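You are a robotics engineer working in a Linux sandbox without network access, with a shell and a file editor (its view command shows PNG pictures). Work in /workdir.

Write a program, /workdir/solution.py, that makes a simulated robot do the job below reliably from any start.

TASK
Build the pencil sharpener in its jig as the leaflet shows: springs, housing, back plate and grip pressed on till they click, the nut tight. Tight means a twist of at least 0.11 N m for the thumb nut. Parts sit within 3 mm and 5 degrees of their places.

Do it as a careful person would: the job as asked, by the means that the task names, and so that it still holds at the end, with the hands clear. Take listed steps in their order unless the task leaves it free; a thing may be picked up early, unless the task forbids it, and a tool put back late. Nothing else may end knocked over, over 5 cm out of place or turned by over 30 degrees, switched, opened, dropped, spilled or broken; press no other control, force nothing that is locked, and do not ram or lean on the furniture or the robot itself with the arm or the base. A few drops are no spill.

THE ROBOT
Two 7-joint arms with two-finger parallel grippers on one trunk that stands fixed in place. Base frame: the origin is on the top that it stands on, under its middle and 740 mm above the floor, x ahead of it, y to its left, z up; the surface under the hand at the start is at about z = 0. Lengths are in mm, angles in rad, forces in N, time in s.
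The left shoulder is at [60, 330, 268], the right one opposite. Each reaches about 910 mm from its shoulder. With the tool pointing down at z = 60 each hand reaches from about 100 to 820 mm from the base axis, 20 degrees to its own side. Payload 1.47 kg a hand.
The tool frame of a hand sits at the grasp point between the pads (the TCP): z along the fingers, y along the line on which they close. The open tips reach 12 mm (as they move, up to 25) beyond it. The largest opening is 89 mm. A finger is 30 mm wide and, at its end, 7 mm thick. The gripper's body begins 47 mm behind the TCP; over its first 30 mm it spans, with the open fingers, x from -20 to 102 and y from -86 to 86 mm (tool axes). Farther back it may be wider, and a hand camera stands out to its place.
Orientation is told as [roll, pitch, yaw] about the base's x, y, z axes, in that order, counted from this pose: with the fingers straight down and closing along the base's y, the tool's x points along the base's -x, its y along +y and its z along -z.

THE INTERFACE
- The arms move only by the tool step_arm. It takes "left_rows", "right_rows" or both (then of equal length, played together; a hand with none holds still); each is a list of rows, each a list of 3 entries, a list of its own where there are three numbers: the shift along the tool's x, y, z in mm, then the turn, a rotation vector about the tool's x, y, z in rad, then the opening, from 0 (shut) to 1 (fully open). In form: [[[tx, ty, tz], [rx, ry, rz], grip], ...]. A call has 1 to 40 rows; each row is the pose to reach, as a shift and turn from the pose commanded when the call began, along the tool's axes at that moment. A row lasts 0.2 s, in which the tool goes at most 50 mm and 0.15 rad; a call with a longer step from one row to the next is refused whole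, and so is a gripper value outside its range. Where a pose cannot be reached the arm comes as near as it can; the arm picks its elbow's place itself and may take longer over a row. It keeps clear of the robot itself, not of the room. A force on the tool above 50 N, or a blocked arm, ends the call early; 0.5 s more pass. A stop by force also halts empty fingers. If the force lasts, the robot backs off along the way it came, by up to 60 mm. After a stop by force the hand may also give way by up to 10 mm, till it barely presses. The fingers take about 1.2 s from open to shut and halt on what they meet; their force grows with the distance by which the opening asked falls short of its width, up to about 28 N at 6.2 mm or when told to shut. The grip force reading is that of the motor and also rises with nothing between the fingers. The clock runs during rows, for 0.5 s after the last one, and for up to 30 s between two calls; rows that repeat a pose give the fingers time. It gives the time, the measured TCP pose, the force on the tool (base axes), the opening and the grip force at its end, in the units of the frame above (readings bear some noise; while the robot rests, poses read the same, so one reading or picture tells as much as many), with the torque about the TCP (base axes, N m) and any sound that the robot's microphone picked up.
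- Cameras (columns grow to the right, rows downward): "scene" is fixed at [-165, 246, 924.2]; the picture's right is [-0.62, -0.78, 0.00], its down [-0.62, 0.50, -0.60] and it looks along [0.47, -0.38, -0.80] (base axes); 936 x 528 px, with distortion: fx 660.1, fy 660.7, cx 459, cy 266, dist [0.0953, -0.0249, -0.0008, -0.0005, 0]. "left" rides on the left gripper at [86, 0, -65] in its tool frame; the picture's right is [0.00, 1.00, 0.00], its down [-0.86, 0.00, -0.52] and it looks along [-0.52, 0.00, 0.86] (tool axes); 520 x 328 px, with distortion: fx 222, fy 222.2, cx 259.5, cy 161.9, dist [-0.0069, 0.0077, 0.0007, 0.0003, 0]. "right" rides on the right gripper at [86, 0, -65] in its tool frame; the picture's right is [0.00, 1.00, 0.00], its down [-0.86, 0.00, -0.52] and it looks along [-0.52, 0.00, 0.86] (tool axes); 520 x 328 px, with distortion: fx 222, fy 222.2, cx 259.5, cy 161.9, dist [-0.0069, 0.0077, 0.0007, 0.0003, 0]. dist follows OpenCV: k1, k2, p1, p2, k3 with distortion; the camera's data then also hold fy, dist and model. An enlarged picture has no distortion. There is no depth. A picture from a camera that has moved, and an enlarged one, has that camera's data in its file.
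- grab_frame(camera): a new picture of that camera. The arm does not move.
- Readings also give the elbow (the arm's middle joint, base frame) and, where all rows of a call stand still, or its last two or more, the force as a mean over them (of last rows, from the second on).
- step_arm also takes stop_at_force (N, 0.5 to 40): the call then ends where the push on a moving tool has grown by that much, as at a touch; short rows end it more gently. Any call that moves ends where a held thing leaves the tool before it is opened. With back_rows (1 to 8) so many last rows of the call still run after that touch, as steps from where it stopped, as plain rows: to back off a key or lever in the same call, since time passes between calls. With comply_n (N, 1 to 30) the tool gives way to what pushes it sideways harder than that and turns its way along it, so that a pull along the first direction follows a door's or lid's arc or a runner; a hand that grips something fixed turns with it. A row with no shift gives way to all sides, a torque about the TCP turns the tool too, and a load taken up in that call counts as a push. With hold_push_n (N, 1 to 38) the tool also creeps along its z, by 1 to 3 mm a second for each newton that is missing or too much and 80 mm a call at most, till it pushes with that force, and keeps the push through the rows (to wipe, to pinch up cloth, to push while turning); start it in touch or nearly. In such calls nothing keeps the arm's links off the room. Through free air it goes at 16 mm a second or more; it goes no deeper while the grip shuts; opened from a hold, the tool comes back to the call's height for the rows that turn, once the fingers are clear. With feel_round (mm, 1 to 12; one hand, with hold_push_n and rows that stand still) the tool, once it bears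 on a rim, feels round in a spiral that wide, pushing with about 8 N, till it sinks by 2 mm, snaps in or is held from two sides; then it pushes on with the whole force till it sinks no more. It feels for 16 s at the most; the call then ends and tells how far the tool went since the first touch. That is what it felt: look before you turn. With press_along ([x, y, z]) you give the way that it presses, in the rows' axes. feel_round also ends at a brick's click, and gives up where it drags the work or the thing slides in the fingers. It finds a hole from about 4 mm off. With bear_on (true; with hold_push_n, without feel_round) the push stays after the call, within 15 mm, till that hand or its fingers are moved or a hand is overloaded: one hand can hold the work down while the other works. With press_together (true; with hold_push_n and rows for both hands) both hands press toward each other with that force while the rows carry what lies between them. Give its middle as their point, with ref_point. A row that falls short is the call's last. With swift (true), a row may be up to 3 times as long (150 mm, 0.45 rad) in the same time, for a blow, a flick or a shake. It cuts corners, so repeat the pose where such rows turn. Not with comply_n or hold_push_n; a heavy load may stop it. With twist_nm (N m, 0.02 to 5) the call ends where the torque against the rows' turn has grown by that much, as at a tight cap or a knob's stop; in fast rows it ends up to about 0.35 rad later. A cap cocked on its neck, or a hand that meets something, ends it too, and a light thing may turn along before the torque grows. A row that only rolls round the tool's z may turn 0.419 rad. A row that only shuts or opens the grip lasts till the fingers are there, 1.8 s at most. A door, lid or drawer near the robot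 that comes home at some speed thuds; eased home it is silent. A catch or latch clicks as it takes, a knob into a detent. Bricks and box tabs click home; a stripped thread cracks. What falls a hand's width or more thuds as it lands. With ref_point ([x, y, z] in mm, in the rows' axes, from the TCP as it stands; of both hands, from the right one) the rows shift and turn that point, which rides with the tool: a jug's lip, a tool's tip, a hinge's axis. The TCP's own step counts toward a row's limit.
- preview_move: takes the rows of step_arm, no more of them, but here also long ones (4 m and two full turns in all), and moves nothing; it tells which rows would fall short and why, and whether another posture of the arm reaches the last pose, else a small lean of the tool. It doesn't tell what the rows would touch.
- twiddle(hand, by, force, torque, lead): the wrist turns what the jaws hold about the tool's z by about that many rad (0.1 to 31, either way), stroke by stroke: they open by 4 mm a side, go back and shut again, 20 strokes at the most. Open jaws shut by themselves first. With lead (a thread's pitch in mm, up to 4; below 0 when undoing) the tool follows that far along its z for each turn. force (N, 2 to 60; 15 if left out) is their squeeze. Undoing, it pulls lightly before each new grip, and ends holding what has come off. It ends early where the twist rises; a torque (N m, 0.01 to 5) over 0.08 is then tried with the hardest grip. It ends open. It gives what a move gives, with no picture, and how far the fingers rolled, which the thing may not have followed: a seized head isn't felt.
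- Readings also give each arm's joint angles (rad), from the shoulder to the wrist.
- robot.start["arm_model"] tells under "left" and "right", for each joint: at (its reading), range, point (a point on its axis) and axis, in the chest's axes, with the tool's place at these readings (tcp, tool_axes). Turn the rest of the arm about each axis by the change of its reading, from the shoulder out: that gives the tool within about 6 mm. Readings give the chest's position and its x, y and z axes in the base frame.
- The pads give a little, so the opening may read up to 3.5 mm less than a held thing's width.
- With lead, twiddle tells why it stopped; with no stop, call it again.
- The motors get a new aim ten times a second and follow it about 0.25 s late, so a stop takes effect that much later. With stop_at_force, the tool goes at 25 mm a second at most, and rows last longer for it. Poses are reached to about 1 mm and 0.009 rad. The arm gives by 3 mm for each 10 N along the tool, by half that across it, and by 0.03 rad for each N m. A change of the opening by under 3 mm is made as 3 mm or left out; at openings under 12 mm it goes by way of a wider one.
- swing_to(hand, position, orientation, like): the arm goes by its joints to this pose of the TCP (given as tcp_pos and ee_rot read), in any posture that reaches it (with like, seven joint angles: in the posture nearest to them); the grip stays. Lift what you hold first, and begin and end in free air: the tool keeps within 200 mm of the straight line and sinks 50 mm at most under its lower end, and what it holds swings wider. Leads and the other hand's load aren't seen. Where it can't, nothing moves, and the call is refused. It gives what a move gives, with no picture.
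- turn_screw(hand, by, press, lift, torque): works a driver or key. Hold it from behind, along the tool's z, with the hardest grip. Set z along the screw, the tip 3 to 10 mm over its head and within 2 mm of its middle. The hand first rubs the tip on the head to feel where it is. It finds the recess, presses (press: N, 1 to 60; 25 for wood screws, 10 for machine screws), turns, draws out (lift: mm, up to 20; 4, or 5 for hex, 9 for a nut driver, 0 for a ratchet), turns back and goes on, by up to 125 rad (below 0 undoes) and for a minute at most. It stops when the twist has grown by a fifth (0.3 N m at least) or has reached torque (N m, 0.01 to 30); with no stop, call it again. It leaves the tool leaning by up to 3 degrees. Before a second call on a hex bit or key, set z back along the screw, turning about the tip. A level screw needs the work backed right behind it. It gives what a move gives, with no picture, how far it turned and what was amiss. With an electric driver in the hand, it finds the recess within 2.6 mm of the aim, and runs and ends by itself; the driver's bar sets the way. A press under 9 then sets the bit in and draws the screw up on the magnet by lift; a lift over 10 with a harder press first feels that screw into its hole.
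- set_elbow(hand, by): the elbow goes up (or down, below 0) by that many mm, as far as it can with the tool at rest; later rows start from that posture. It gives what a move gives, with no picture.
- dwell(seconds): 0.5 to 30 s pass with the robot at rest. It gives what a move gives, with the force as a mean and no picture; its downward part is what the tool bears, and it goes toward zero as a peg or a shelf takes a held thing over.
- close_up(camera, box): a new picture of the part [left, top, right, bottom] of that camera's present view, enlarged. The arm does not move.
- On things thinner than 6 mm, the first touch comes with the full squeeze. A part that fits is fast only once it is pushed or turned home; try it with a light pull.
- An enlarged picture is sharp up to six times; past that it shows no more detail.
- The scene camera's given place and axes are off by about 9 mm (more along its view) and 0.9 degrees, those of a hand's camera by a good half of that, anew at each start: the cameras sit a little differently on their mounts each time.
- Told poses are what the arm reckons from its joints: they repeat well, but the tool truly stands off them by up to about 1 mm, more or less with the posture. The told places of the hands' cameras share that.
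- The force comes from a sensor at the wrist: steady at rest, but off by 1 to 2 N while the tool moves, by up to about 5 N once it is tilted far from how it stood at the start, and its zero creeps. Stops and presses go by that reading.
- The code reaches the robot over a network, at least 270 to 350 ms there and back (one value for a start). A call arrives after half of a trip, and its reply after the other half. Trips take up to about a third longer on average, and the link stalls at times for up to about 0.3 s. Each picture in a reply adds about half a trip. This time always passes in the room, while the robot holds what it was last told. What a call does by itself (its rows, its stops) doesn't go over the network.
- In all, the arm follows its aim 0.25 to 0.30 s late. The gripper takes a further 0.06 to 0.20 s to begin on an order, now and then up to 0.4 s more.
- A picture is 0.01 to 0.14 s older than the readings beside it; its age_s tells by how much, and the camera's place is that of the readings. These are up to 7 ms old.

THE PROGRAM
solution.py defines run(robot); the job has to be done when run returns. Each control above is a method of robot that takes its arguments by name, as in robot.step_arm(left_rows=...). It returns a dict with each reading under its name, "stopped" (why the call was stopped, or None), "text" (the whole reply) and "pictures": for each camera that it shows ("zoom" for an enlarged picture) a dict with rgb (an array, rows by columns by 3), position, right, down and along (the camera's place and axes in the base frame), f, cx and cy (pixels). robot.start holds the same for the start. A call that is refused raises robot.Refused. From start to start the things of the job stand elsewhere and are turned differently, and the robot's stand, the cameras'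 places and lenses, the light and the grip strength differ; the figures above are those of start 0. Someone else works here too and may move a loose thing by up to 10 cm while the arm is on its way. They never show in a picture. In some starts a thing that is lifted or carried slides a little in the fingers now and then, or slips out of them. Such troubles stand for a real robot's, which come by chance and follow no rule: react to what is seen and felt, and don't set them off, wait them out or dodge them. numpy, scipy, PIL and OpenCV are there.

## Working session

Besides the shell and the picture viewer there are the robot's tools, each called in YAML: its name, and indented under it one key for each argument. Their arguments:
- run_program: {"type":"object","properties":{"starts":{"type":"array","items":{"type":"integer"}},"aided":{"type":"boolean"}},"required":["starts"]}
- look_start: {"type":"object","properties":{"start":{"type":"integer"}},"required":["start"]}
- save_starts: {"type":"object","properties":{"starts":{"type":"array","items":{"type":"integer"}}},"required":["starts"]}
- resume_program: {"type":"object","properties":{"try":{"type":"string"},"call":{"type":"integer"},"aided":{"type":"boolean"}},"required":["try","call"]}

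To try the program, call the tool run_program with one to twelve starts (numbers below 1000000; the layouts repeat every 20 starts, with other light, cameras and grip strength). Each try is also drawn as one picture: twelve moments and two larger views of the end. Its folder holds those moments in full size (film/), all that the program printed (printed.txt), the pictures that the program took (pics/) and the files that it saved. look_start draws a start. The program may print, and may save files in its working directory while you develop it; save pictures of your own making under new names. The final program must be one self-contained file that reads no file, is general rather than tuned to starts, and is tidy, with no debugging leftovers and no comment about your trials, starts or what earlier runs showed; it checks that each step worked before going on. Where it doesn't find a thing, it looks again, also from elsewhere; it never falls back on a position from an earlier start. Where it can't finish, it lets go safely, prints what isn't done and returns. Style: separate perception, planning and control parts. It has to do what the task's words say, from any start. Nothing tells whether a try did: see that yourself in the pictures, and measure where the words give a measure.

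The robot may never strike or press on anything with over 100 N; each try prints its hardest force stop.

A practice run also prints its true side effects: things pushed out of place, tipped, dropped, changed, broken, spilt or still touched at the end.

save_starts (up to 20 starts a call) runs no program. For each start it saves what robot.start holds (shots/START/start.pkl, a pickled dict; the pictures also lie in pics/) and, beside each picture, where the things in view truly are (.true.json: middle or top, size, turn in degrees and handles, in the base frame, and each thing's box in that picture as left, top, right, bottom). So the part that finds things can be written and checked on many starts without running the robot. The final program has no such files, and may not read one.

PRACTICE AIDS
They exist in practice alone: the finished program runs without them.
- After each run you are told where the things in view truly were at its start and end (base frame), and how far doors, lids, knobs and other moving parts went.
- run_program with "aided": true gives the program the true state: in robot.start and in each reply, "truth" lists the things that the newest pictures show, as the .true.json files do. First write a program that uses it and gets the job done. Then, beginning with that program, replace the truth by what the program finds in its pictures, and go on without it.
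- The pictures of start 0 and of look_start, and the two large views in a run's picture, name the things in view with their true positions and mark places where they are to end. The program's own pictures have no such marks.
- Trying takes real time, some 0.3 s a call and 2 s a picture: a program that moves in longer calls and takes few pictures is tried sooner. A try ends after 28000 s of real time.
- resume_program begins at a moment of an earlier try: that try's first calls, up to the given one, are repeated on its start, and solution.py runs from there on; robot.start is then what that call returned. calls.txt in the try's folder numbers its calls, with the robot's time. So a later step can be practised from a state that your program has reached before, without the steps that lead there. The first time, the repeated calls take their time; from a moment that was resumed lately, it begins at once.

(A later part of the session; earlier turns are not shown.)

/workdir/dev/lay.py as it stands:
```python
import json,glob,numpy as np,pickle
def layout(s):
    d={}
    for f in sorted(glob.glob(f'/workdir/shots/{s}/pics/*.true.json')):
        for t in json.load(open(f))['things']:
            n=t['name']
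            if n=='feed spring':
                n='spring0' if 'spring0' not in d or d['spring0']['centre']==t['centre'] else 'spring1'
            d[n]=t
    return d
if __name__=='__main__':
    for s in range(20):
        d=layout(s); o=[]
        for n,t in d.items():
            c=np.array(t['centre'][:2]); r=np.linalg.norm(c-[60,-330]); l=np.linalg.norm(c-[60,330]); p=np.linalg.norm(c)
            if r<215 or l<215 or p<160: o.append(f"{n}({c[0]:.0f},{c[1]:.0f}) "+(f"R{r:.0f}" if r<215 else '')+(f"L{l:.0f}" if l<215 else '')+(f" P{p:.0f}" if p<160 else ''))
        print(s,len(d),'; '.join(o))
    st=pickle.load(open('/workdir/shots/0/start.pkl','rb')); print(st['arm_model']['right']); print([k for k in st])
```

```bash
cd /workdir; cat src/20_view.py src/30_fit.py src/35_search.py
```

```text
# =============================================================================
# Perception
# =============================================================================

class View:
    """An undistorted picture by a hand's camera (x right, y down, z along the view), and how the hand stood."""

    def __init__(self, picture, hand, mount, opening):
        self.rgb = picture["rgb"]
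        self.focal = picture["f"]
        self.centre = np.array([picture["cx"], picture["cy"]])
        self.size = np.array(self.rgb.shape[1::-1])
        self.hand, self.opening, self.fingers = hand, opening, (fingers_shape(opening), hand)
        self.pose = hand @ mount
        self._slopes = {}

    @cached_property
    def channels(self):
        """Brightness and two colour differences."""
        r, g, b = cv2.split(self.rgb.astype(np.float32))
        return cv2.merge([(r + g + b) / 3, r - g, (r + g) / 2 - b])

    def free_of(self, bodies=()):
        """One in the picture; zero at its border and where the fingers or these bodies are."""
        mask = np.zeros(self.size[::-1], np.float32)
        mask[1:-1, 1:-1] = 1
        for shape, pose in (self.fingers, *bodies):
            for prism in shape.prisms:
                pixels = self.project(apply(pose, prism.corners)).clip(-9999, 9999).astype(np.int32)
                cv2.fillConvexPoly(mask, cv2.convexHull(pixels), 0)
        return cv2.erode(mask, np.ones((7, 7)))

    @cached_property
    def clear(self):
        return self.free_of()

    def sample(self, picture, points):
        """A picture's values where these points show; zero outside it."""
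        if not len(points):
            return np.zeros((0, *picture.shape[2:]))
        pixels = self.project(points).astype(np.float32)
        rows = pixels.reshape(len(pixels), -1, 2)
        values = cv2.remap(picture, rows[..., 0], rows[..., 1], cv2.INTER_LINEAR)
        return values.reshape(*pixels.shape[:-1], *picture.shape[2:])

    def tints(self, points, bodies):
        """Brightness, red over green and yellow over blue, as logarithms, at those of the points that can be seen."""
        points = points[(self.sample(self.clear, points) > 0.99) & ~hidden(points, self.pose[:3, 3], bodies)]
        r, g, b = np.log(self.sample(self.rgb, points) + 6.0).T
        return np.c_[(r + g + b) / 3, r - g, (r + g) / 2 - b]

    def project(self, points):
        local = (points - self.pose[:3, 3]) @ self.pose[:3, :3]
        return self.centre + self.focal * local[..., :2] / np.maximum(local[..., 2:], 1.0)

    def rays(self, pixels):
        pixels = (np.asarray(pixels, float) - self.centre) / self.focal
        return np.concatenate([pixels, np.ones_like(pixels[..., :1])], -1) @ self.pose[:3, :3].T

    def onto_plane(self, pixels, z):
        rays = self.rays(pixels)
        return self.pose[:3, 3] + rays * (z - self.pose[2, 3]) / np.minimum(rays[..., 2:], -1e-3)

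    def contains(self, pixels, margin=3):
        return ((pixels > margin) & (pixels < self.size - 1 - margin)).all(-1)

    def slopes(self, blur):
        """The channels' gradients by column and by row, and the brightness."""
        if blur not in self._slopes:
            picture = cv2.GaussianBlur(self.channels, (0, 0), blur)
            self._slopes[blur] = [cv2.Scharr(picture, -1, dx, 1 - dx, scale=blur / 32) for dx in (1, 0)]
            self._slopes[blur].append(picture[..., 0] + 25.0)
        return self._slopes[blur]

    def edge_strength(self, pixels, normals, offsets, blur):
        """At places along each normal: the slope across the edge, and its contrast if it runs the expected way."""
        tangents = normals[:, ::-1] * [-1, 1]
        across = along = level = 0.0
        for slide in (-1.5 * blur, 0.0, 1.5 * blur):
            at = ((pixels + slide * tangents)[:, None] + offsets[:, None] * normals[:, None]).astype(np.float32)
            gx, gy, light = (cv2.remap(g, at[..., 0], at[..., 1], cv2.INTER_LINEAR, borderMode=cv2.BORDER_REPLICATE)
                             for g in self.slopes(blur))
            across = across + gx * normals[:, None, :1] + gy * normals[:, None, 1:]
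            along = along + gx * tangents[:, None, :1] + gy * tangents[:, None, 1:]
            level = level + light
        size = np.linalg.norm(across, axis=2)
        return size, np.maximum(0.0, size - 0.8 * np.linalg.norm(along, axis=2)) / level


def hidden(points, eye, bodies):
    """Which points the bodies, as (shape, pose), hide from the eye."""
    result = np.zeros(len(points), bool)
    for shape, pose in bodies:
        back = inverse(pose)
        local, local_eye = apply(back, points), apply(back, eye)
        behind = np.flatnonzero(~result & shape.bounds.blocks(local, local_eye))
        for prism in shape.prisms:
            if len(behind) and not prism.clear:
                hit = prism.blocks(local[behind], local_eye)
                result[behind[hit]], behind = True, behind[~hit]
    return result


def contour(shape, pose, eye):
    """The shape's edge points as seen from the eye: places, tangents, outward directions and which of them exist."""
    points, tangents, outward, radius, _ = shape.edges
    standing = (radius > 0) & (np.abs(tangents[:, 2]) > 0.99)
    points, tangents, outward = apply(pose, points), tangents @ pose[:3, :3].T, outward @ pose[:3, :3].T
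    sight = unit(points - eye)
    side = unit(np.cross(tangents, sight))
    facing = (side * outward).sum(1)
    side[facing < -1e-6] *= -1
    on_corner = np.abs(outward).sum(1) > 1e-6
    exists = ~(standing & on_corner & (np.abs(facing) < 0.7))
    outward = np.where(standing[:, None], side, outward)
    on_silhouette = standing | ((outward * sight).sum(1) > -0.35)
    side = np.where(on_silhouette[:, None], side, unit(outward + 0.5 * pose[:3, 2]))
    return points + radius[:, None] * side, tangents, outward, exists


class EdgeTrace:
    """The visible edge points of a shape in one view, with the picture's edges along their normals."""

    def __init__(self, view, shape, pose, others, reach, blur=1.0):
        eye = view.pose[:3, 3]
        points, tangents, outward, exists = contour(shape, pose, eye)
        pixels = view.project(points)
        index = np.flatnonzero(exists & view.contains(pixels))
        index = index[~hidden(points[index] + 0.25 * outward[index], eye, [(shape, pose)])]
        free = points[index] + 0.25 * outward[index] + 0.8 * unit(eye - points[index])
        index = index[~hidden(free, eye, [view.fingers, *others])]
        self.view, self.index = view, index
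        self.points, self.pixels = points[index], pixels[index]
        run = view.project(self.points + 0.01 * tangents[index]) - self.pixels
        self.normals = unit(run)[:, ::-1] * [1, -1]
        self.scale = view.focal / np.linalg.norm(pose[:3, 3] - eye)
        self.weights = shape.edges[4][index] * np.minimum(1.0, np.linalg.norm(run, axis=1) / 0.01 / self.scale + 0.1)
        steps = int(np.ceil(max(4.0, reach * self.scale) / (0.6 * blur)))
        self.offsets = np.arange(-steps, steps + 1) * 0.6 * blur
        if len(index):
            size, strength = view.edge_strength(self.pixels, self.normals, self.offsets, blur)
            self._find_peaks(size, strength)

    def _find_peaks(self, size, strength):
        before, here, after = size[:, :-2], size[:, 1:-1], size[:, 2:]
        peak = (here > before) & (here >= after)
        quality = strength[:, 1:-1] ** 2
        quality = np.where(peak, quality / (quality + 0.025 ** 2), 0.0)
        bend = np.minimum(before - 2 * here + after, -1e-9)
        place = self.offsets[1:-1] + np.clip(0.5 * (before - after) / bend, -1, 1) * (self.offsets[1] - self.offsets[0])
        best = np.argsort(-quality, axis=1)[:, :max(4, len(self.offsets) // 8)]
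        self.peaks, self.quality = np.take_along_axis(place, best, 1), np.take_along_axis(quality, best, 1)

    def displacement(self, points):
        return ((self.view.project(points) - self.pixels) * self.normals).sum(-1)

    def match(self, shift, width):
        """For edge points shifted along their normals: how far off the picture's edge is, and how sure that is."""
        miss = self.peaks - shift[:, None]
        share = self.quality * np.exp(-0.5 * (miss / width) ** 2)
        total = share.sum(1)
        return (share * miss).sum(1) / (total + 1e-9), total / (total + 0.25), share.max(1)


@dataclass
class Fit:
    """A pose found in pictures, and the share of its edges that the pictures bear out."""
    pose: np.ndarray
    score: float


def best_of(fits):
    return max(fits, key=lambda fit: fit.score, default=Fit(flat(), 0.0))


def sensitivities(trace, pivot):
    """How far each edge point moves across its edge, in pixels, for small shifts and turns about the pivot."""
    arms = trace.points - pivot[:3, 3]
    moves = [np.broadcast_to(axis, arms.shape) for axis in pivot[:3, :3].T]
    moves += [np.cross(axis, arms) for axis in pivot[:3, :3].T]
    return np.stack([trace.displacement(trace.points + 1e-4 * move) / 1e-4 for move in moves], 1)


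def traces_of(views, shape, pose, others, width):
    traces = []
    for view in views:
        scale = view.focal / np.linalg.norm(pose[:3, 3] - view.pose[:3, 3])
        trace = EdgeTrace(view, shape, pose, others, 2.5 * width, 1.0 if width * scale < 5 else 2.0)
        if len(trace.index):
            traces.append(trace)
    return traces


def settle(traces, jacobians, width, spread, offset):
    """The step in the unknowns that lays the edge points on the pictures' edges, given their prior spread."""
    step = np.zeros(len(spread))
    for _ in range(8):
        matrix, pull = np.diag(spread ** -2.0), -(offset + step) / spread ** 2
        for trace, jacobian in zip(traces, jacobians):
            pixels = max(0.8, width * trace.scale)
            miss, sure, _ = trace.match(jacobian @ step, pixels)
            weight = sure * trace.weights / (3 * pixels ** 2)
            matrix += jacobian.T @ (jacobian * weight[:, None])
            pull += jacobian.T @ (weight * miss)
        step += np.linalg.solve(matrix, pull)
    return step


def rate(views, shape, pose, others=(), width=0.25):
    traces = traces_of(views, shape, pose, others, width)
    if not traces:
        return Fit(pose, 0.0)
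    found = np.concatenate([t.match(np.zeros(len(t.index)), max(1.0, width * t.scale))[2] for t in traces])
    weights = np.concatenate([t.weights for t in traces])
    return Fit(pose, float(found @ weights / (weights.sum() + 3)))


def likeliest(views, shape, poses, others, count):
    """The poses, of many rough ones, that the views bear out best."""
    return sorted(poses, key=lambda pose: -rate(views, shape, pose, others, 1.5).score)[:count]


def refine(views, shape, pose, spread, others=(), widths=(1.5, 0.8, 0.4, 0.2, 0.2), pivot=None, width=0.25):
    """Fits a shape's pose; spread is the uncertainty of the given pose along and about the pivot's axes."""
    pivot = pose if pivot is None else pivot
    spread, rest = np.array(spread, float), inverse(pivot) @ pose
    offset = np.zeros(6)
    for stage in widths:
        frame = pivot @ from_vector(offset)
        traces = traces_of(views, shape, frame @ rest, others, stage)
        step = settle(traces, [sensitivities(trace, frame) for trace in traces], stage, spread, offset)
        offset = to_vector(from_vector(offset) @ from_vector(step))
    return rate(views, shape, pivot @ from_vector(offset) @ rest, others, width)


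# Bounds on brightness, red over green and yellow over blue, as logarithms of the ratios to the table.
TINTS = {"teal": ((-3, -3, -3), (0.2, -0.1, 0.0)), "red": ((-3, 0.25, 0.0), (0.3, 3, 3)),
         "brass": ((-1, 0.04, 0.3), (1, 0.4, 1.2)), "wood": ((-0.5, 0.05, 0.15), (0.5, 0.25, 0.5)),
         "cream": ((-0.1, -0.02, 0.06), (1, 0.15, 0.3)), "black": ((-3, -0.2, -0.2), (-0.25, 0.2, 0.2))}


class EdgeMap:
    """The edges in some views as they would lie on a level plane, at 1 mm a pixel; directions are kept as doubled angles."""

    def __init__(self, views, low, high, z, known=()):
        self.low = np.floor(low)
        size = (np.ceil(high) - self.low).astype(int)
        self.edges, seen = np.zeros((*size[::-1], 2), np.float32), np.zeros(size[::-1], np.float32)
        for view in views:
            outline = view.onto_plane(view.size * [(0, 0), (1, 0), (1, 1), (0, 1)], z)[:, :2] - self.low
            first, last = outline.min(0).clip(0, size).astype(int), outline.max(0).clip(0, size).astype(int)
            if (last - first > 8).all():
                edges, weight = self._flattened(view, view.free_of(known), self.low + first, last - first, z)
                window = np.s_[first[1]:last[1], first[0]:last[0]]
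                self.edges[window] += edges * weight[..., None]
                seen[window] += weight
        self.edges /= np.maximum(seen, 0.05)[..., None]

    @staticmethod
    def _flattened(view, mask, corner, size, z):
        x, y = np.meshgrid(corner[0] + np.arange(size[0]), corner[1] + np.arange(size[1]))
        points = np.dstack([x, y, np.full(x.shape, z)])
        pixels = view.project(points).astype(np.float32)
        height = view.pose[2, 3] - z
        weight = (height / np.linalg.norm(points - view.pose[:3, 3], axis=2)) ** 2
        weight *= (weight > 0.2) * cv2.remap(mask, pixels[..., 0], pixels[..., 1], cv2.INTER_NEAREST)
        picture = cv2.GaussianBlur(view.channels, (0, 0), max(0.5, 0.4 * view.focal / height))
        picture = cv2.remap(picture, pixels[..., 0], pixels[..., 1], cv2.INTER_LINEAR, borderMode=cv2.BORDER_REPLICATE)
        picture = cv2.GaussianBlur(picture, (0, 0), 0.7)
        gx, gy = (cv2.Scharr(picture, -1, dx, 1 - dx, scale=1 / 32) for dx in (1, 0))
        doubled = np.dstack([(gx * gx - gy * gy).sum(2), (2 * gx * gy).sum(2)])
        floor = (0.025 * (picture[..., :1] + 25.0)) ** 2
        return doubled / (np.linalg.norm(doubled, axis=2, keepdims=True) + floor), weight.astype(np.float32)

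    def matches(self, points, tangents, weights, period, count):
        """The best places and yaws, as (score, x, y, yaw), for a flat figure that repeats after that period."""
        middle = (points.min(0) + points.max(0)) / 2
        radius = np.linalg.norm(points - middle, axis=1).max()
        cell = int(np.clip(round(radius / 16), 1, 4))
        rows, columns = np.array(self.edges.shape[:2]) // cell
        edges = self.edges[:rows * cell, :columns * cell].reshape(rows, cell, columns, cell, 2).mean((1, 3))
        half = int(radius / cell) + 2
        edges = cv2.copyMakeBorder(edges, half, half, half, half, cv2.BORDER_CONSTANT)
        direction, found = 2 * np.arctan2(tangents[:, 0], -tangents[:, 1]), []
        for yaw in np.arange(0, period, 2 * cell / radius) if period else [0.0]:
            turn = flat(yaw=yaw)[:2, :2]
            column, row = np.round((points - middle) @ turn.T / cell).astype(int).T + half
            figure = np.zeros((2 * half + 1, 2 * half + 1, 2), np.float32)
            np.add.at(figure, (row, column), np.c_[np.cos(direction + 2 * yaw), np.sin(direction + 2 * yaw)] * weights[:, None])
            scores = cv2.matchTemplate(edges, figure, cv2.TM_CCORR) / weights.sum()
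            for _ in range(count if not period else 3):
                _, score, _, place = cv2.minMaxLoc(scores)
                cv2.circle(scores, place, max(6, half // 2), -1.0, -1)
                centre = self.low + (np.array(place) + 0.5) * cell - 0.5
                found.append((score, centre, yaw, centre - turn @ middle))
        best = []
        for score, centre, yaw, origin in sorted(found, key=lambda match: -match[0]):
            if all(np.linalg.norm(centre - c) > radius / 2 or abs(wrap(yaw - a, period or 1)) > 0.6 for _, c, a, _ in best):
                best.append((score, centre, yaw, origin))
                if len(best) == count:
                    break
        return [(score, *origin, yaw) for score, _, yaw, origin in best]


def main_face(shape):
    """The height at which the shape has the most level edges, and those edges."""
    points, tangents, _, radius, weights = shape.edges
    heights = np.where(np.abs(tangents[:, 2]) < 0.01, points[:, 2] + radius, np.inf)
    levels = np.unique(heights[np.isfinite(heights)].round())[::-1]
    z = max(levels, key=lambda level: weights[np.abs(heights - level) < 1.6].sum())
    near = np.abs(heights - z) < 1.6
    return float(np.mean(heights[near])), points[near, :2], tangents[near, :2], weights[near]


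def best_views(views, shape, pose, count):
    """The views that show most of a thing, and largest."""
    points = apply(pose, shape.edges[0][::7])

    def worth(view):
        pixels = view.project(points)
        column, row = pixels[view.contains(pixels)].astype(int).T
        return (view.clear[row, column].sum() / len(points)) ** 2 * view.focal / np.linalg.norm(pose[:3, 3] - view.pose[:3, 3])

    worths = np.array([worth(view) for view in views])
    return [views[i] for i in np.argsort(-worths)[:count] if worths[i] > 0.05]


def share_in_view(views, shape, pose, others):
    points = apply(pose, shape.edges[0][::5] + (0, 0, 0.5))
    seen = [(view.sample(view.clear, points) > 0.5) & ~hidden(points, view.pose[:3, 3], others)
            for view in best_views(views, shape, pose, 3)]
    return float(np.any(seen, 0).mean()) if seen else 0.0


def colour_match(views, shape, pose, others):
    """The share of its top faces that show the right tint beside the grey table, for the worst of a shape's colours."""
    matches, bodies = {}, [(shape, pose), *others]
    beside = apply(pose, at_height(circle(0, 0, shape.radius + 8), 0.5))
    for view in views:
        table = view.tints(beside, bodies)
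        for prism in shape.prisms:
            if prism.colour in TINTS and len(table) > 3:
                tints = view.tints(apply(pose, prism.face(2 * shape.spacing) + (0, 0, 0.5)), bodies) - np.median(table, 0)
                low, high = TINTS[prism.colour]
                matches.setdefault(prism.colour, []).extend(((tints > low) & (tints < high)).all(1))
    return min([float(np.mean(found)) for found in matches.values() if len(found) > 5], default=1.0)


def examine(views, shape, pose, turns, others):
    """Fits a thing that may stand at about this pose; the score tells how well edges and colours agree."""
    views = best_views(views, shape, pose, 3)
    spread = (4, 4, 0.05, 1e-4, 1e-4, 1e-4 if turns == ROUND else 0.06)
    fit = refine(views, shape, pose, spread, others, (2.5, 1.5, 0.8, 0.6), width=0.6)
    return replace(fit, score=fit.score * min(1.0, 0.3 + 1.4 * colour_match(views, shape, fit.pose, others)))


def search(views, shape, turns, low, high, others):
    """The best fit for a thing that stands in full view on the table, within a rectangle and apart from the others."""
    face, points, tangents, weights = main_face(shape)
    edges = EdgeMap(views, low, high, TABLE_HEIGHT + face, others)
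    matches = edges.matches(points, tangents, weights, 0.0 if turns == ROUND else 2 * np.pi / turns, 6)
    fits = [examine(views, shape, flat(x, y, TABLE_HEIGHT, yaw), turns, others)
            for score, x, y, yaw in matches if score > 0.6 * matches[0][0]]
    best = best_of(fit for fit in fits if share_in_view(views, shape, fit.pose, others) > 0.8)
    if turns == 1 and best.score > 0.2:
        middle = flat(*(shape.prisms[0].corner_min + shape.prisms[0].corner_max) / 2)
        poses = [best.pose @ middle @ flat(yaw=quarter * np.pi / 2) @ inverse(middle) for quarter in (1, 2, 3)]
        best = best_of([best, *(examine(views, shape, pose, turns, others) for pose in poses)])
    return best


def rough_shifts(views, shape, pose):
    """The shifts of a thing (x, y) and of the camera on its mount (x, y, z) that explain where each view shows the thing."""
    face, points, tangents, weights = main_face(shape)
    place, turn = pose[:2, 3], pose[:2, :2].T
    rows, misses = [np.eye(5) / 5], [np.zeros(5)]
    for view in views:
        edges = EdgeMap([view], place - 150, place + 150, pose[2, 3] + face)
        seen = np.array(edges.matches(points @ turn, tangents @ turn, weights, 0.0, 1)[0][1:3])
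        sight = pose[:3, 3] - view.pose[:3, 3]
        if np.linalg.norm(seen - place) < 60:
            rows.append(np.c_[turn.T, np.c_[-np.eye(2), sight[:2] / sight[2]] @ view.pose[:3, :3]])
            misses.append(seen - place)
    return np.linalg.lstsq(np.vstack(rows), np.concatenate(misses), rcond=None)[0]


def calibrate(views, shape, pose, others, mount):
    """Fits the camera's mount, together with the pose of a thing that it has seen with the hand at several headings."""
    spread = np.array([10, 10, 0.05, 0.002, 0.002, 0.1, 7, 7, 7, 0.01, 0.01, 0.01])
    offset = np.zeros(12)
    offset[[0, 1, 6, 7, 8]] = rough_shifts(views, shape, pose)
    for width in (4, 3, 2, 1.2, 0.7, 0.4, 0.25, 0.2, 0.2, None):
        frame = pose @ from_vector(offset[:6])
        for view in views:
            view.pose = view.hand @ mount @ from_vector(offset[6:])
        if width:
            traces = traces_of(views, shape, frame, others, width)
            jacobians = [np.c_[sensitivities(t, frame), -sensitivities(t, t.view.pose)] for t in traces]
            offset += settle(traces, jacobians, width, spread, offset)
    return rate(views, shape, frame, others), mount @ from_vector(offset[6:])


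def find_leaflet(view, jig):
    """The leaflet is the bright board beyond the jig."""
    light = cv2.morphologyEx(view.channels[..., 0], cv2.MORPH_CLOSE, np.ones((9, 9)))
    picture = cv2.merge([np.log(cv2.GaussianBlur(light, (0, 0), 1.5) + 10), view.clear])
    points, _, outward = (column[::3] for column in LEAFLET.shape.edges[:3])
    places = at_height(grid((120, -300), (460, 300), 8), 0)
    best = Fit(jig, 0.0)
    for yaw in np.arange(-0.7, 0.71, 0.03):
        inner, outer = (view.sample(picture, apply(jig, places[:, None] + apply(flat(yaw=yaw), points + reach * outward)))
                        for reach in (-8, 8))
        seen = inner[..., 1] * outer[..., 1]
        scores = ((inner[..., 0] - outer[..., 0]).clip(-0.2, 0.2) * seen).sum(1) / (0.2 * seen.sum(1) + 4)
        best = best_of([best, Fit(jig @ flat(*places[scores.argmax()], yaw), float(scores.max()))])
    return replace(best, pose=refine([view], LEAFLET.shape, best.pose, (5, 5, 0.1, 1e-4, 1e-4, 0.02), widths=(4, 2.5)).pose)
```

```bash
cd /workdir; cat dev/fake.py dev/t20.py dev/d_log.py dev/e3.py; cat dev/build.sh; nproc
```

```text
# offline kinematic test of the planner + job logic
exec(open('/workdir/dev/t7.py').read().split("def tints")[0])
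import lay,traceback
TR[RING]=('ring gear',np.pi/4,0)
def truth_of(s):
    T=dict(lay.layout(s)); J=None
    for f in glob.glob(f'runs/03[01]_start{s}/a.pkl'):
        d=pickle.load(open(f,'rb')); T.update(d['truth']); J=d.get('jig',J)
    if J is None:
        J=pickle.load(open('dev/jigs.pkl','rb')).get(s) if os.path.exists('dev/jigs.pkl') else None
    P={p:tpose(T,p) for p in TR}; t=T['leaflet']; P[LEAFLET]=flat(*t['centre'][:2],.4,np.radians(t['yaw']+90)); P[JIG]=J
    return P
class Fake:
    class Refused(Exception): pass
    def __init__(s,k):
        s.start=pickle.load(open(f'shots/{k}/start.pkl','rb')); s.r=dict(s.start,stopped=None); s.n=0; s.t=0
        s.K={n:Kinematics(s.start['arm_model'][n],s.start['chest position']) for n in('left','right')}; s.width=None; s.held=False
    def pose(s,n): return rigid(Rotation.from_euler('xyz',s.r[n+'_ee_rot']).as_matrix(),s.r[n+'_tcp_pos'])
    def set(s,n,p):
        s.r=dict(s.r,stopped=None,heard=None); s.r[n+'_tcp_pos']=p[:3,3]; s.r[n+'_ee_rot']=Rotation.from_matrix(p[:3,:3]).as_euler('xyz'); s.n+=1
    def step_arm(s,**a):
        n='left' if 'left_rows' in a else 'right'; rows=a[n+'_rows']; assert 1<=len(rows)<=40; r=rows[-1]
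        d=np.linalg.norm(np.diff([[0,0,0]]+[q[0] for q in rows],axis=0),axis=1); assert d.max()<50
        s.t+=1+(max(d.sum()/25,.2*len(rows)) if 'stop_at_force' in a else .2*len(rows))
        s.set(n,s.pose(n)@from_vector(np.r_[r[0]*TOOL_AXES,r[1]*TOOL_AXES])); w=r[2]*88.8
        s.r[n+'_grip_width']=max(w,s.width or 0) if w==0 else w
        if w>0 and s.held: s.width=None
        s.held=w==0
        if len(rows)==2 and rows[0]==rows[1]: s.r['heard']='snap'
        return s.r
    def swing_to(s,hand,position,orientation,like):
        s.set(hand,rigid(Rotation.from_euler('xyz',orientation).as_matrix(),position)); s.t+=3
        if like is None: print('   no like',position)
        else: s.r[hand+'_joint angles']=like
        return s.r
    def preview_move(s,**a): return dict(text='every row is in reach')
    def twiddle(s,**a): return dict(s.r,stopped='torque asked for')
def test(k):
    P=truth_of(k)
    if P[JIG] is None: print(k,'no jig'); return
    r=Fake(k); j=Job(r); W=j.world; log=[]; t0=time.time()
    class V:
        def __init__(s,a): s.hand=a.pose
    Arm.picture=lambda a,box: V(a)
    def survey(things,near,stations=9):
        j.use(j.builder); c=W.cells(); j.travel_to_any(j.builder,j.planner.viewpoints(c,np.exp(-np.linalg.norm(c[:,:2]-near[:2,3],axis=1)/150)),0)
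        for t in things:
            if P.get(t) is not None: W.put(t,W.last_seen.get(t,P[t]))
            else: log.append('?'+t.name)
        return [t for t in things if t not in W.poses]
    j.survey=survey
    globals()['find_leaflet']=lambda v,f: Fit(P[LEAFLET],1.)
    globals()['calibrate']=lambda v,sh,p,o,m: (log.append('cal%d'%len(v)),(Fit(p,1.),m))[1]
    W.locate=lambda *a: True; W.locate_jig=W.locate_fitted=lambda *a: None; W.seated=lambda *a: True
    W.locate_held=lambda p,g,h,v: (Fit(h,1.),False); A=iter([1.,-.5]+[0.]*99); W.locate_crank=lambda v: next(A)
    g0=j.grasp
    def grasp(pk):
        r.width=pk.grasp.width; g=pk.grasp; po=polar(pk.arm.base,pk.hand(W.poses[pk.part]))
        if not pk.to_fit or pk.cost>.79: log.append(f"{pk.part.name}:{'fit' if pk.to_fit else 'FETCH'} {pk.arm.side[0]} r{po[0]:.0f} t{po[3]:.1f} l{g.lean}/{g.aside} w{g.width} c{pk.cost:.1f}")
        g0(pk)
    j.grasp=grasp
    for name,step in j.todo:
        try: j.persist(name,step)
        except Stuck as e:
            log.append('STUCK '+str(e)); p=[p for p in STEPS if name=='fit the '+p.name]
            if p: W.lift(p[0]); W.fitted.append(p[0]); W.put(p[0],W.frame@p[0].seat); j.load=None; j.arm.load_width=None
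    print(k,'calls',r.n,'t',round(r.t),'cpu',round(time.time()-t0),'|',' | '.join(log),flush=True)
if __name__=='__main__':
    for k in sys.argv[1:]: test(int(k))
import sys
sys.argv=sys.argv[:1]
exec(open('/workdir/dev/fake.py').read())
np.set_printoptions(suppress=True,precision=1,linewidth=200)
def setup(k,part):
    P=truth_of(k); r=Fake(k); j=Job(r); W=j.world
    for t,p in P.items():
        if p is not None and t not in PEGS: W.put(t,p)
    for t in STEPS[:STEPS.index(part)]: W.lift(t); W.fitted.append(t); W.put(t,W.frame@t.seat)
    return j,W
def why(k,part,to_fit=False,tmax=.3):
    j,W=setup(k,part); pl=j.planner; pose=W.poses[part]; print('==',k,part.name,polar(j.builder.base,pose))
    print({t.name:(p[:2,3]-pose[:2,3]).round() for t,p in W.poses.items() if distance(p,pose)<130})
    for pick in pl.options(part,pose,to_fit):
        h=pick.hand(pose); po=polar(pick.arm.base,h)
        if pick.arm is j.builder and abs(po[3])<tmax and (to_fit or pick.grasp.lean>.35):
            boxes=hand_boxes(pick.grasp.opening); hands=[h,pick.hover(pose,part.shape.height)]
            rooms={t.name:round(Obstacles([(apply(p,t.shape.tops),0)]).room(boxes,hands),1) for t,p in W.poses.items() if t is not part}
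            rooms['stand']=round(Obstacles([(apply(p,s.tops),0) for s,p in W.stand]).room(boxes,hands),1)
            print(pick.grasp.lean,pick.grasp.aside,pick.grasp.gape,'turn %.2f c%.1f'%(po[3],pick.cost),pl.reaches(pick.arm,h,pick.grasp.opening),{n:v for n,v in rooms.items() if v<8})
if __name__=='__main__':
    why(9,BUSH,tmax=.1); why(12,COLLAR,tmax=.1); why(7,FRONT,True,4)


import pickle,time,os,glob,re,traceback
cv2.setNumThreads(1)
np.set_printoptions(suppress=True,linewidth=200,precision=2)
ALL=[JIG,BLOCK,LEAFLET]+STEPS; BY={p.name:p for p in ALL}
LOG=open('log.txt','w',buffering=1); T0=time.time(); G={}
def log(*a): print(*a,file=LOG)
def pv(p):
    v=to_vector(p); return '[%.1f %.1f %.1f|%.3f %.3f %.3f]'%tuple(v)
TN={'drawer':'clear drawer','roller':'fluted roller','grip':'crank grip','spring 1':'feed spring','spring 2':'feed spring'}
class Count:
    def __init__(s,r,n,start): s.r=r; s.n=n; s.start=start; s.Refused=r.Refused; s.truth=[]; s.t=r.start['time_s']; s.pics=0
    def __getattr__(s,k):
        def f(**a):
            s.n+=1
            try: rep=getattr(s.r,k)(**a)
            except s.r.Refused as e: log('   #',s.n,k,'REFUSED',str(e)[:300]); raise
            s.t=rep.get('time_s',s.t); s.truth=rep.get('truth',[]); s.pics+=k=='close_up'
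            if k=='preview_move' and 'every row is in reach' not in rep['text']: log('   #',s.n,'preview',rep['text'][:260].replace('\n',' '))
            if rep.get('stopped') or rep.get('heard'): log('   #',s.n,k,re.sub('stopped in .*the force on the tool changed by as much.*','touch',str(rep.get('stopped')))[:200],rep.get('heard') or '',rep.get('right_tcp_pos'),'t',s.t)
            return rep
        return f
def wstate(W): return dict(poses={p.name:v for p,v in W.poses.items()},last_seen={p.name:v for p,v in W.last_seen.items()},pegged=[p.name for p in W.pegged],fitted=[p.name for p in W.fitted],table=W.table)
def wload(W,S):
    W.poses={BY[n]:v for n,v in S['poses'].items()}; W.last_seen={BY[n]:v for n,v in S['last_seen'].items()}; W.pegged=[BY[n] for n in S['pegged']]; W.fitted=[BY[n] for n in S['fitted']]; W.table=S['table']
def vpack(v): return dict(png=cv2.imencode('.png',v.rgb)[1],f=v.focal,cx=v.centre[0],cy=v.centre[1],hand=v.hand,opening=v.opening,mount=inverse(v.hand)@v.pose)
FITS=[]
_refine=refine
def refine(*a,**k):
    f=_refine(*a,**k); FITS.append((f,a[2])); return f
def tru(part,pose):
    n=TN.get(part.name,part.name); T=[t for t in G['r'].truth if t['name']==n]
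    if not T: return ''
    c=(part.shape.corners.min(0)+part.shape.corners.max(0))/2; c=apply(pose,c); t=min(T,key=lambda t:np.linalg.norm(t['centre']-c))
    return 'truth%s yaw %s tilt %s'%((t['centre']-c).round(1),t['yaw'],t.get('tilt'))
def watch(name):
    fn=getattr(World,name)
    def w(W,*a):
        S=wstate(W); FITS.clear(); r=fn(W,*a); part=a[0] if isinstance(a[0],Part) else JIG if name=='locate_jig' else CRANK
        V=[x for x in a if isinstance(x,list) and x and isinstance(x[0],View)][0]; G['k']=G.get('k',0)+1
        if FITS:
            f,p0=FITS[0] if name=='seated' else max(FITS,key=lambda x:x[0].score); d=pv(inverse(p0)@f.pose)
            if name=='locate_fitted' and part is SPINDLE: f=Fit(W.poses[part],f.score)
            if name=='locate_held': d='(firm %.2f loose %.2f) '%(FITS[0][0].score,max(x[0].score for x in FITS[1:]))+('SLID ' if r[1] else '')+pv(r[0].pose@a[1].hand); f=Fit(V[0].hand@r[0].pose,r[0].score)
            if name in('locate_fitted','locate_crank','seated'): d+=' seat '+pv(inverse(W.frame@part.seat)@f.pose)
            if name!='spot' or part in W.poses: log('  %03d'%G['k'],name,part.name,'%.2f'%f.score,d if name!='spot' else pv(W.poses[part]),r if isinstance(r,(bool,np.bool_)) else '',tru(part,f.pose) if name not in('spot','locate_jig') else '')
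            if name!='spot': pickle.dump(dict(name=name,part=part.name,S=S,views=[vpack(v) for v in V],pose=f.pose,start=p0,held=a[2] if name=='locate_held' else None,grasp=a[1].__dict__ if name=='locate_held' else None,extra=[x[1] for x in a[-1]] if name in('locate_jig','locate_fitted') else None,truth=G['r'].truth),open('m/%03d.pkl'%G['k'],'wb'))
        return r
    setattr(World,name,w)
for n in('spot','locate','locate_jig','locate_fitted','seated','locate_crank','locate_held'): watch(n)
def after(cls,name,say):
    fn=getattr(cls,name)
    def w(s,*a,**k):
        r=fn(s,*a,**k); log('  ',name,say(s,r,*a)); return r
    setattr(cls,name,w)
after(Job,'approach',lambda s,r,p:f"{r.arm.side} {'fit' if r.to_fit else 'FETCH'} {polar(r.arm.base,s.arm.aim)} w{r.grasp.width} aside{r.grasp.aside} c{r.cost:.1f} t{G['r'].t}")
after(Job,'grasp',lambda s,r,p:f"w {s.arm.load_width} now {s.arm.opening} F{s.arm.read('ft_force')}")
after(Job,'feel_down',lambda s,r,t,g,e:f"{pv(inverse(s.load.hand_for(t))@s.builder.pose)} F{s.builder.read('ft_force')} w{s.builder.opening}")
after(Job,'line_up',lambda s,r,h,b:f"{h} {pv(inverse(s.load.hand_for(shifted(r,dz=h)))@s.builder.pose)}")
after(Job,'calibrate',lambda s,r,a:f"{a.side} {pv(inverse(a.told_mount)@a.mount)} jig {pv(s.world.frame)}")
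after(Job,'survey',lambda s,r,*a:f"missing {[p.name for p in r]} t{G['r'].t}")
after(Job,'set_down',lambda s,r:f"{polar(s.arm.base,s.arm.aim)}")
after(Arm,'press',lambda s,r:f"{r} z{s.pose[2,3]:.1f}")
after(Arm,'roll',lambda s,r,a:f"{a:.2f} z{s.pose[2,3]:.1f} w{s.opening}")
after(Arm,'twiddle',lambda s,r,*a:f"{s.reading['text'].split('fingers rolled')[-1][:90]!r}")
_persist=Job.persist
def persist(s,name,step):
    r=G['r']; log('==',name,'call',r.n,'t',r.t,'real',round(time.time()-T0),'cpu',round(time.process_time()),'pics',r.pics)
    _persist(s,name,step)
    if G['aided'] and name.split()[0] in('run','tighten','turn'):
        r.close_up(camera='right',box=[100,20,420,222]); log('   truth',[(t['name'],t['centre'],t['yaw'],t.get('tilt')) for t in r.truth if t['name'] in('crank','spindle','thumb nut')],'jig yaw',round(np.degrees(yaw_of(s.world.frame)),1))
    r.dwell(seconds=.5)
    S=dict(W=wstate(s.world),n=r.n,start=r.start,left=len(s.todo)-1,arm=s.arm.side,arms={a.side:{k:getattr(a,k) for k in('reading','aim','grip','mount','calibrated')} for a in(s.builder,s.helper)})
    pickle.dump(S,open('st_%.1f.pkl'%r.t,'wb')); log('== saved after',name,'call',r.n)
Job.persist=persist
_print=print
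def print(*a,**k):
    if 'file' not in k: log('!!',*a,'call',G['r'].n); _print(str(*a)[:140])
    else: _print(*a,**k)
def run(robot):
    os.makedirs('m',exist_ok=True); t=robot.start['time_s']; S=None; G['aided']='truth' in robot.start
    if t>0:
        for f in sorted(glob.glob('/workdir/runs/*/st_%.1f.pkl'%t)):
            C=pickle.load(open(f,'rb'))
            if np.allclose(C['arms']['right']['aim'][:3,3],robot.start['right_tcp_pos'],atol=4): S=C
    r=G['r']=Count(robot,S['n'] if S else 0,S['start'] if S else robot.start); job=Job(r)
    if S:
        wload(job.world,S['W']); job.todo=job.todo[-S['left']:]
        for a in(job.builder,job.helper):
            a.__dict__.update(S['arms'][a.side])
            if a.side==S['arm']: job.arm=a
    if 'hook' in globals(): hook(job)
    try:
        job.run(); print('The sharpener is built.')
    except Stuck as reason:
        job.let_go(); print(f'Stopped: {reason}')
    except Exception:
        log(traceback.format_exc()); raise
    log('== end call',r.n,'t',r.t,'real',round(time.time()-T0),'cpu',round(time.process_time()),'pics',r.pics)

# experiment: let parts fall, and collect pictures of how they lie
def which_start(r,among):
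    return min(range(len(among)),key=lambda i:np.abs(pickle.load(open(f'/workdir/shots/{among[i]}/start.pkl','rb'))['pictures']['scene']['rgb'].astype(float)-r.start['pictures']['scene']['rgb']).mean())
EDGE=[(-60,52),(20,-52),(58,0),(-100,0),(-60,-52),(20,52)]
def drop(job,part,mode):
    W=job.world; r=G['r']; job.take(part); arm,load=job.arm,job.load; job.measure_load(); tall=part in(*SPRINGS,BUSH,DRAWER,SPINDLE,ROLLER,GRIP,COLLAR)
    if mode==2 and not tall:
        e=EDGE.pop(0); pose=flat(*apply(W.frame,(*e,60))[:2],60,yaw_of(load.pose)); job.travel(arm,load.hand_for(pose)); arm.open_to(arm.opening+12)
    else:
        job.travel_to_any(arm,(shifted(h,dz=(30,100,60)[mode]) for h in job.planner.spots(load)))
        if mode==2:
            g=arm.aim@leaning(-1.0); g=shifted(g,dz=20-min(apply(g@load.held,part.shape.corners)[:,2].min(),g[2,3]-25))
            if job.planner.obstacles(arm,5.).room(hand_boxes(arm.opening),[g])>0 and arm.can_follow([g]): arm.go([g])
            else: arm.go([arm.aim@leaning(-1.0)])
            arm.open_to(arm.opening+12)
        else:
            ob=job.planner.obstacles(arm); bx=hand_boxes(arm.opening+12)+[load.box]
            d=max((np.array([np.cos(a),np.sin(a)]) for a in np.arange(0,6.2,.785)),key=lambda d:ob.room(bx,[shifted(arm.aim,*(d*k)) for k in(-40,-20,20,40)],30))
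            arm.go([shifted(arm.aim,*(-40*d))]); path=[shifted(arm.aim,*(20*k*d)) for k in range(1,5)]
            rows=arm.rows(path); g=(arm.opening+12)/FULL_OPENING
            for q in rows[arm.side+'_rows'][1:]: q[2]=g
            arm.call('step_arm',**rows); arm.aim=arm.pose; arm.grip=g; arm.load_width=None
    near=load.pose; job.load=None; job.use(job.builder); arm=job.builder; V=[]; T=None
    for turn in(0,1.9,-1.9):
        try: job.travel_to_any(arm,[turned(arm.base,flat(*near[:2,3],170),turn)],0)
        except Unreachable: continue
        for b in([130,0,390,164],[130,76,390,240]):
            V.append(vpack(arm.picture(b)))
            c=[t for t in r.truth if t['name']==TN.get(part.name,part.name) and all(np.linalg.norm(t['centre']-apply(W.poses[o],(0,0,14)))>8 for o in SPRINGS if o is not part and o in W.poses and part in SPRINGS)]
            if c: T=min(c,key=lambda t:np.linalg.norm(t['centre'][:2]-near[:2,3]))
        if T: V.append(vpack(arm.picture_of(np.array(T['centre'])+max(T['size'])*.6*np.array(list(product((-1,1),(-1,1),(-.6,.6)))))))
    log('DROP',part.name,'mode',mode,'from',near[:3,3].round(),T)
    pickle.dump(dict(part=part.name,mode=mode,near=near,S=wstate(W),views=V,truth=T),open('drop_%s.pkl'%part.name.replace(' ',''),'wb'))
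    if T:
        p=flat(*T['centre'][:2],max(.4,T['foot_top_z'][1]-part.shape.height),yaw_of(near)); c=(part.shape.corners.min(0)+part.shape.corners.max(0))/2
        W.poses[part]=p@flat(-c[0],-c[1])
def hook(job):
    k=which_start(G['r'],[0,13,14]); del job.todo[2:]
    def all_drops():
        for i,part in enumerate([SPRINGS[1],ROLLER,SPINDLE,SPRINGS[0],DRAWER,GRIP,BUSH,NUT,COLLAR,CRANK,RING,CHUCK,FRONT,BACK,HOUSING]):
            try: drop(job,part,(i+k)%3)
            except (Setback,Stuck) as e:
                log('failed',part.name,e); job.back_off()
                if job.load: job.arm.open_to(88); job.load=None
        W=job.world; cells=W.cells(); wanted=np.exp(-np.linalg.norm(cells[:,:2]-W.frame[:2,3],axis=1)/400); V=[]; T={}
        for _ in range(3):
            job.travel_to_any(job.builder,job.planner.viewpoints(cells,wanted),0)
            for top in(0,114):
                for left in(0,160,320):
                    v=job.builder.picture([left,top,left+200,top+126]); V.append(vpack(v)); wanted[v.sample(v.free_of(W.stand),cells)>.5]*=.05
                    T.update({(t['name'],round(t['centre'][0]/20)):t for t in G['r'].truth})
        pickle.dump(dict(S=wstate(W),views=V,truth=list(T.values())),open('wide.pkl','wb'))
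    job.todo.append(('drops',all_drops))
#!/bin/bash
# usage: build.sh [extra dev files appended]
cd /workdir; cat src/[0-9]*.py "$@" > solution.py
2
```

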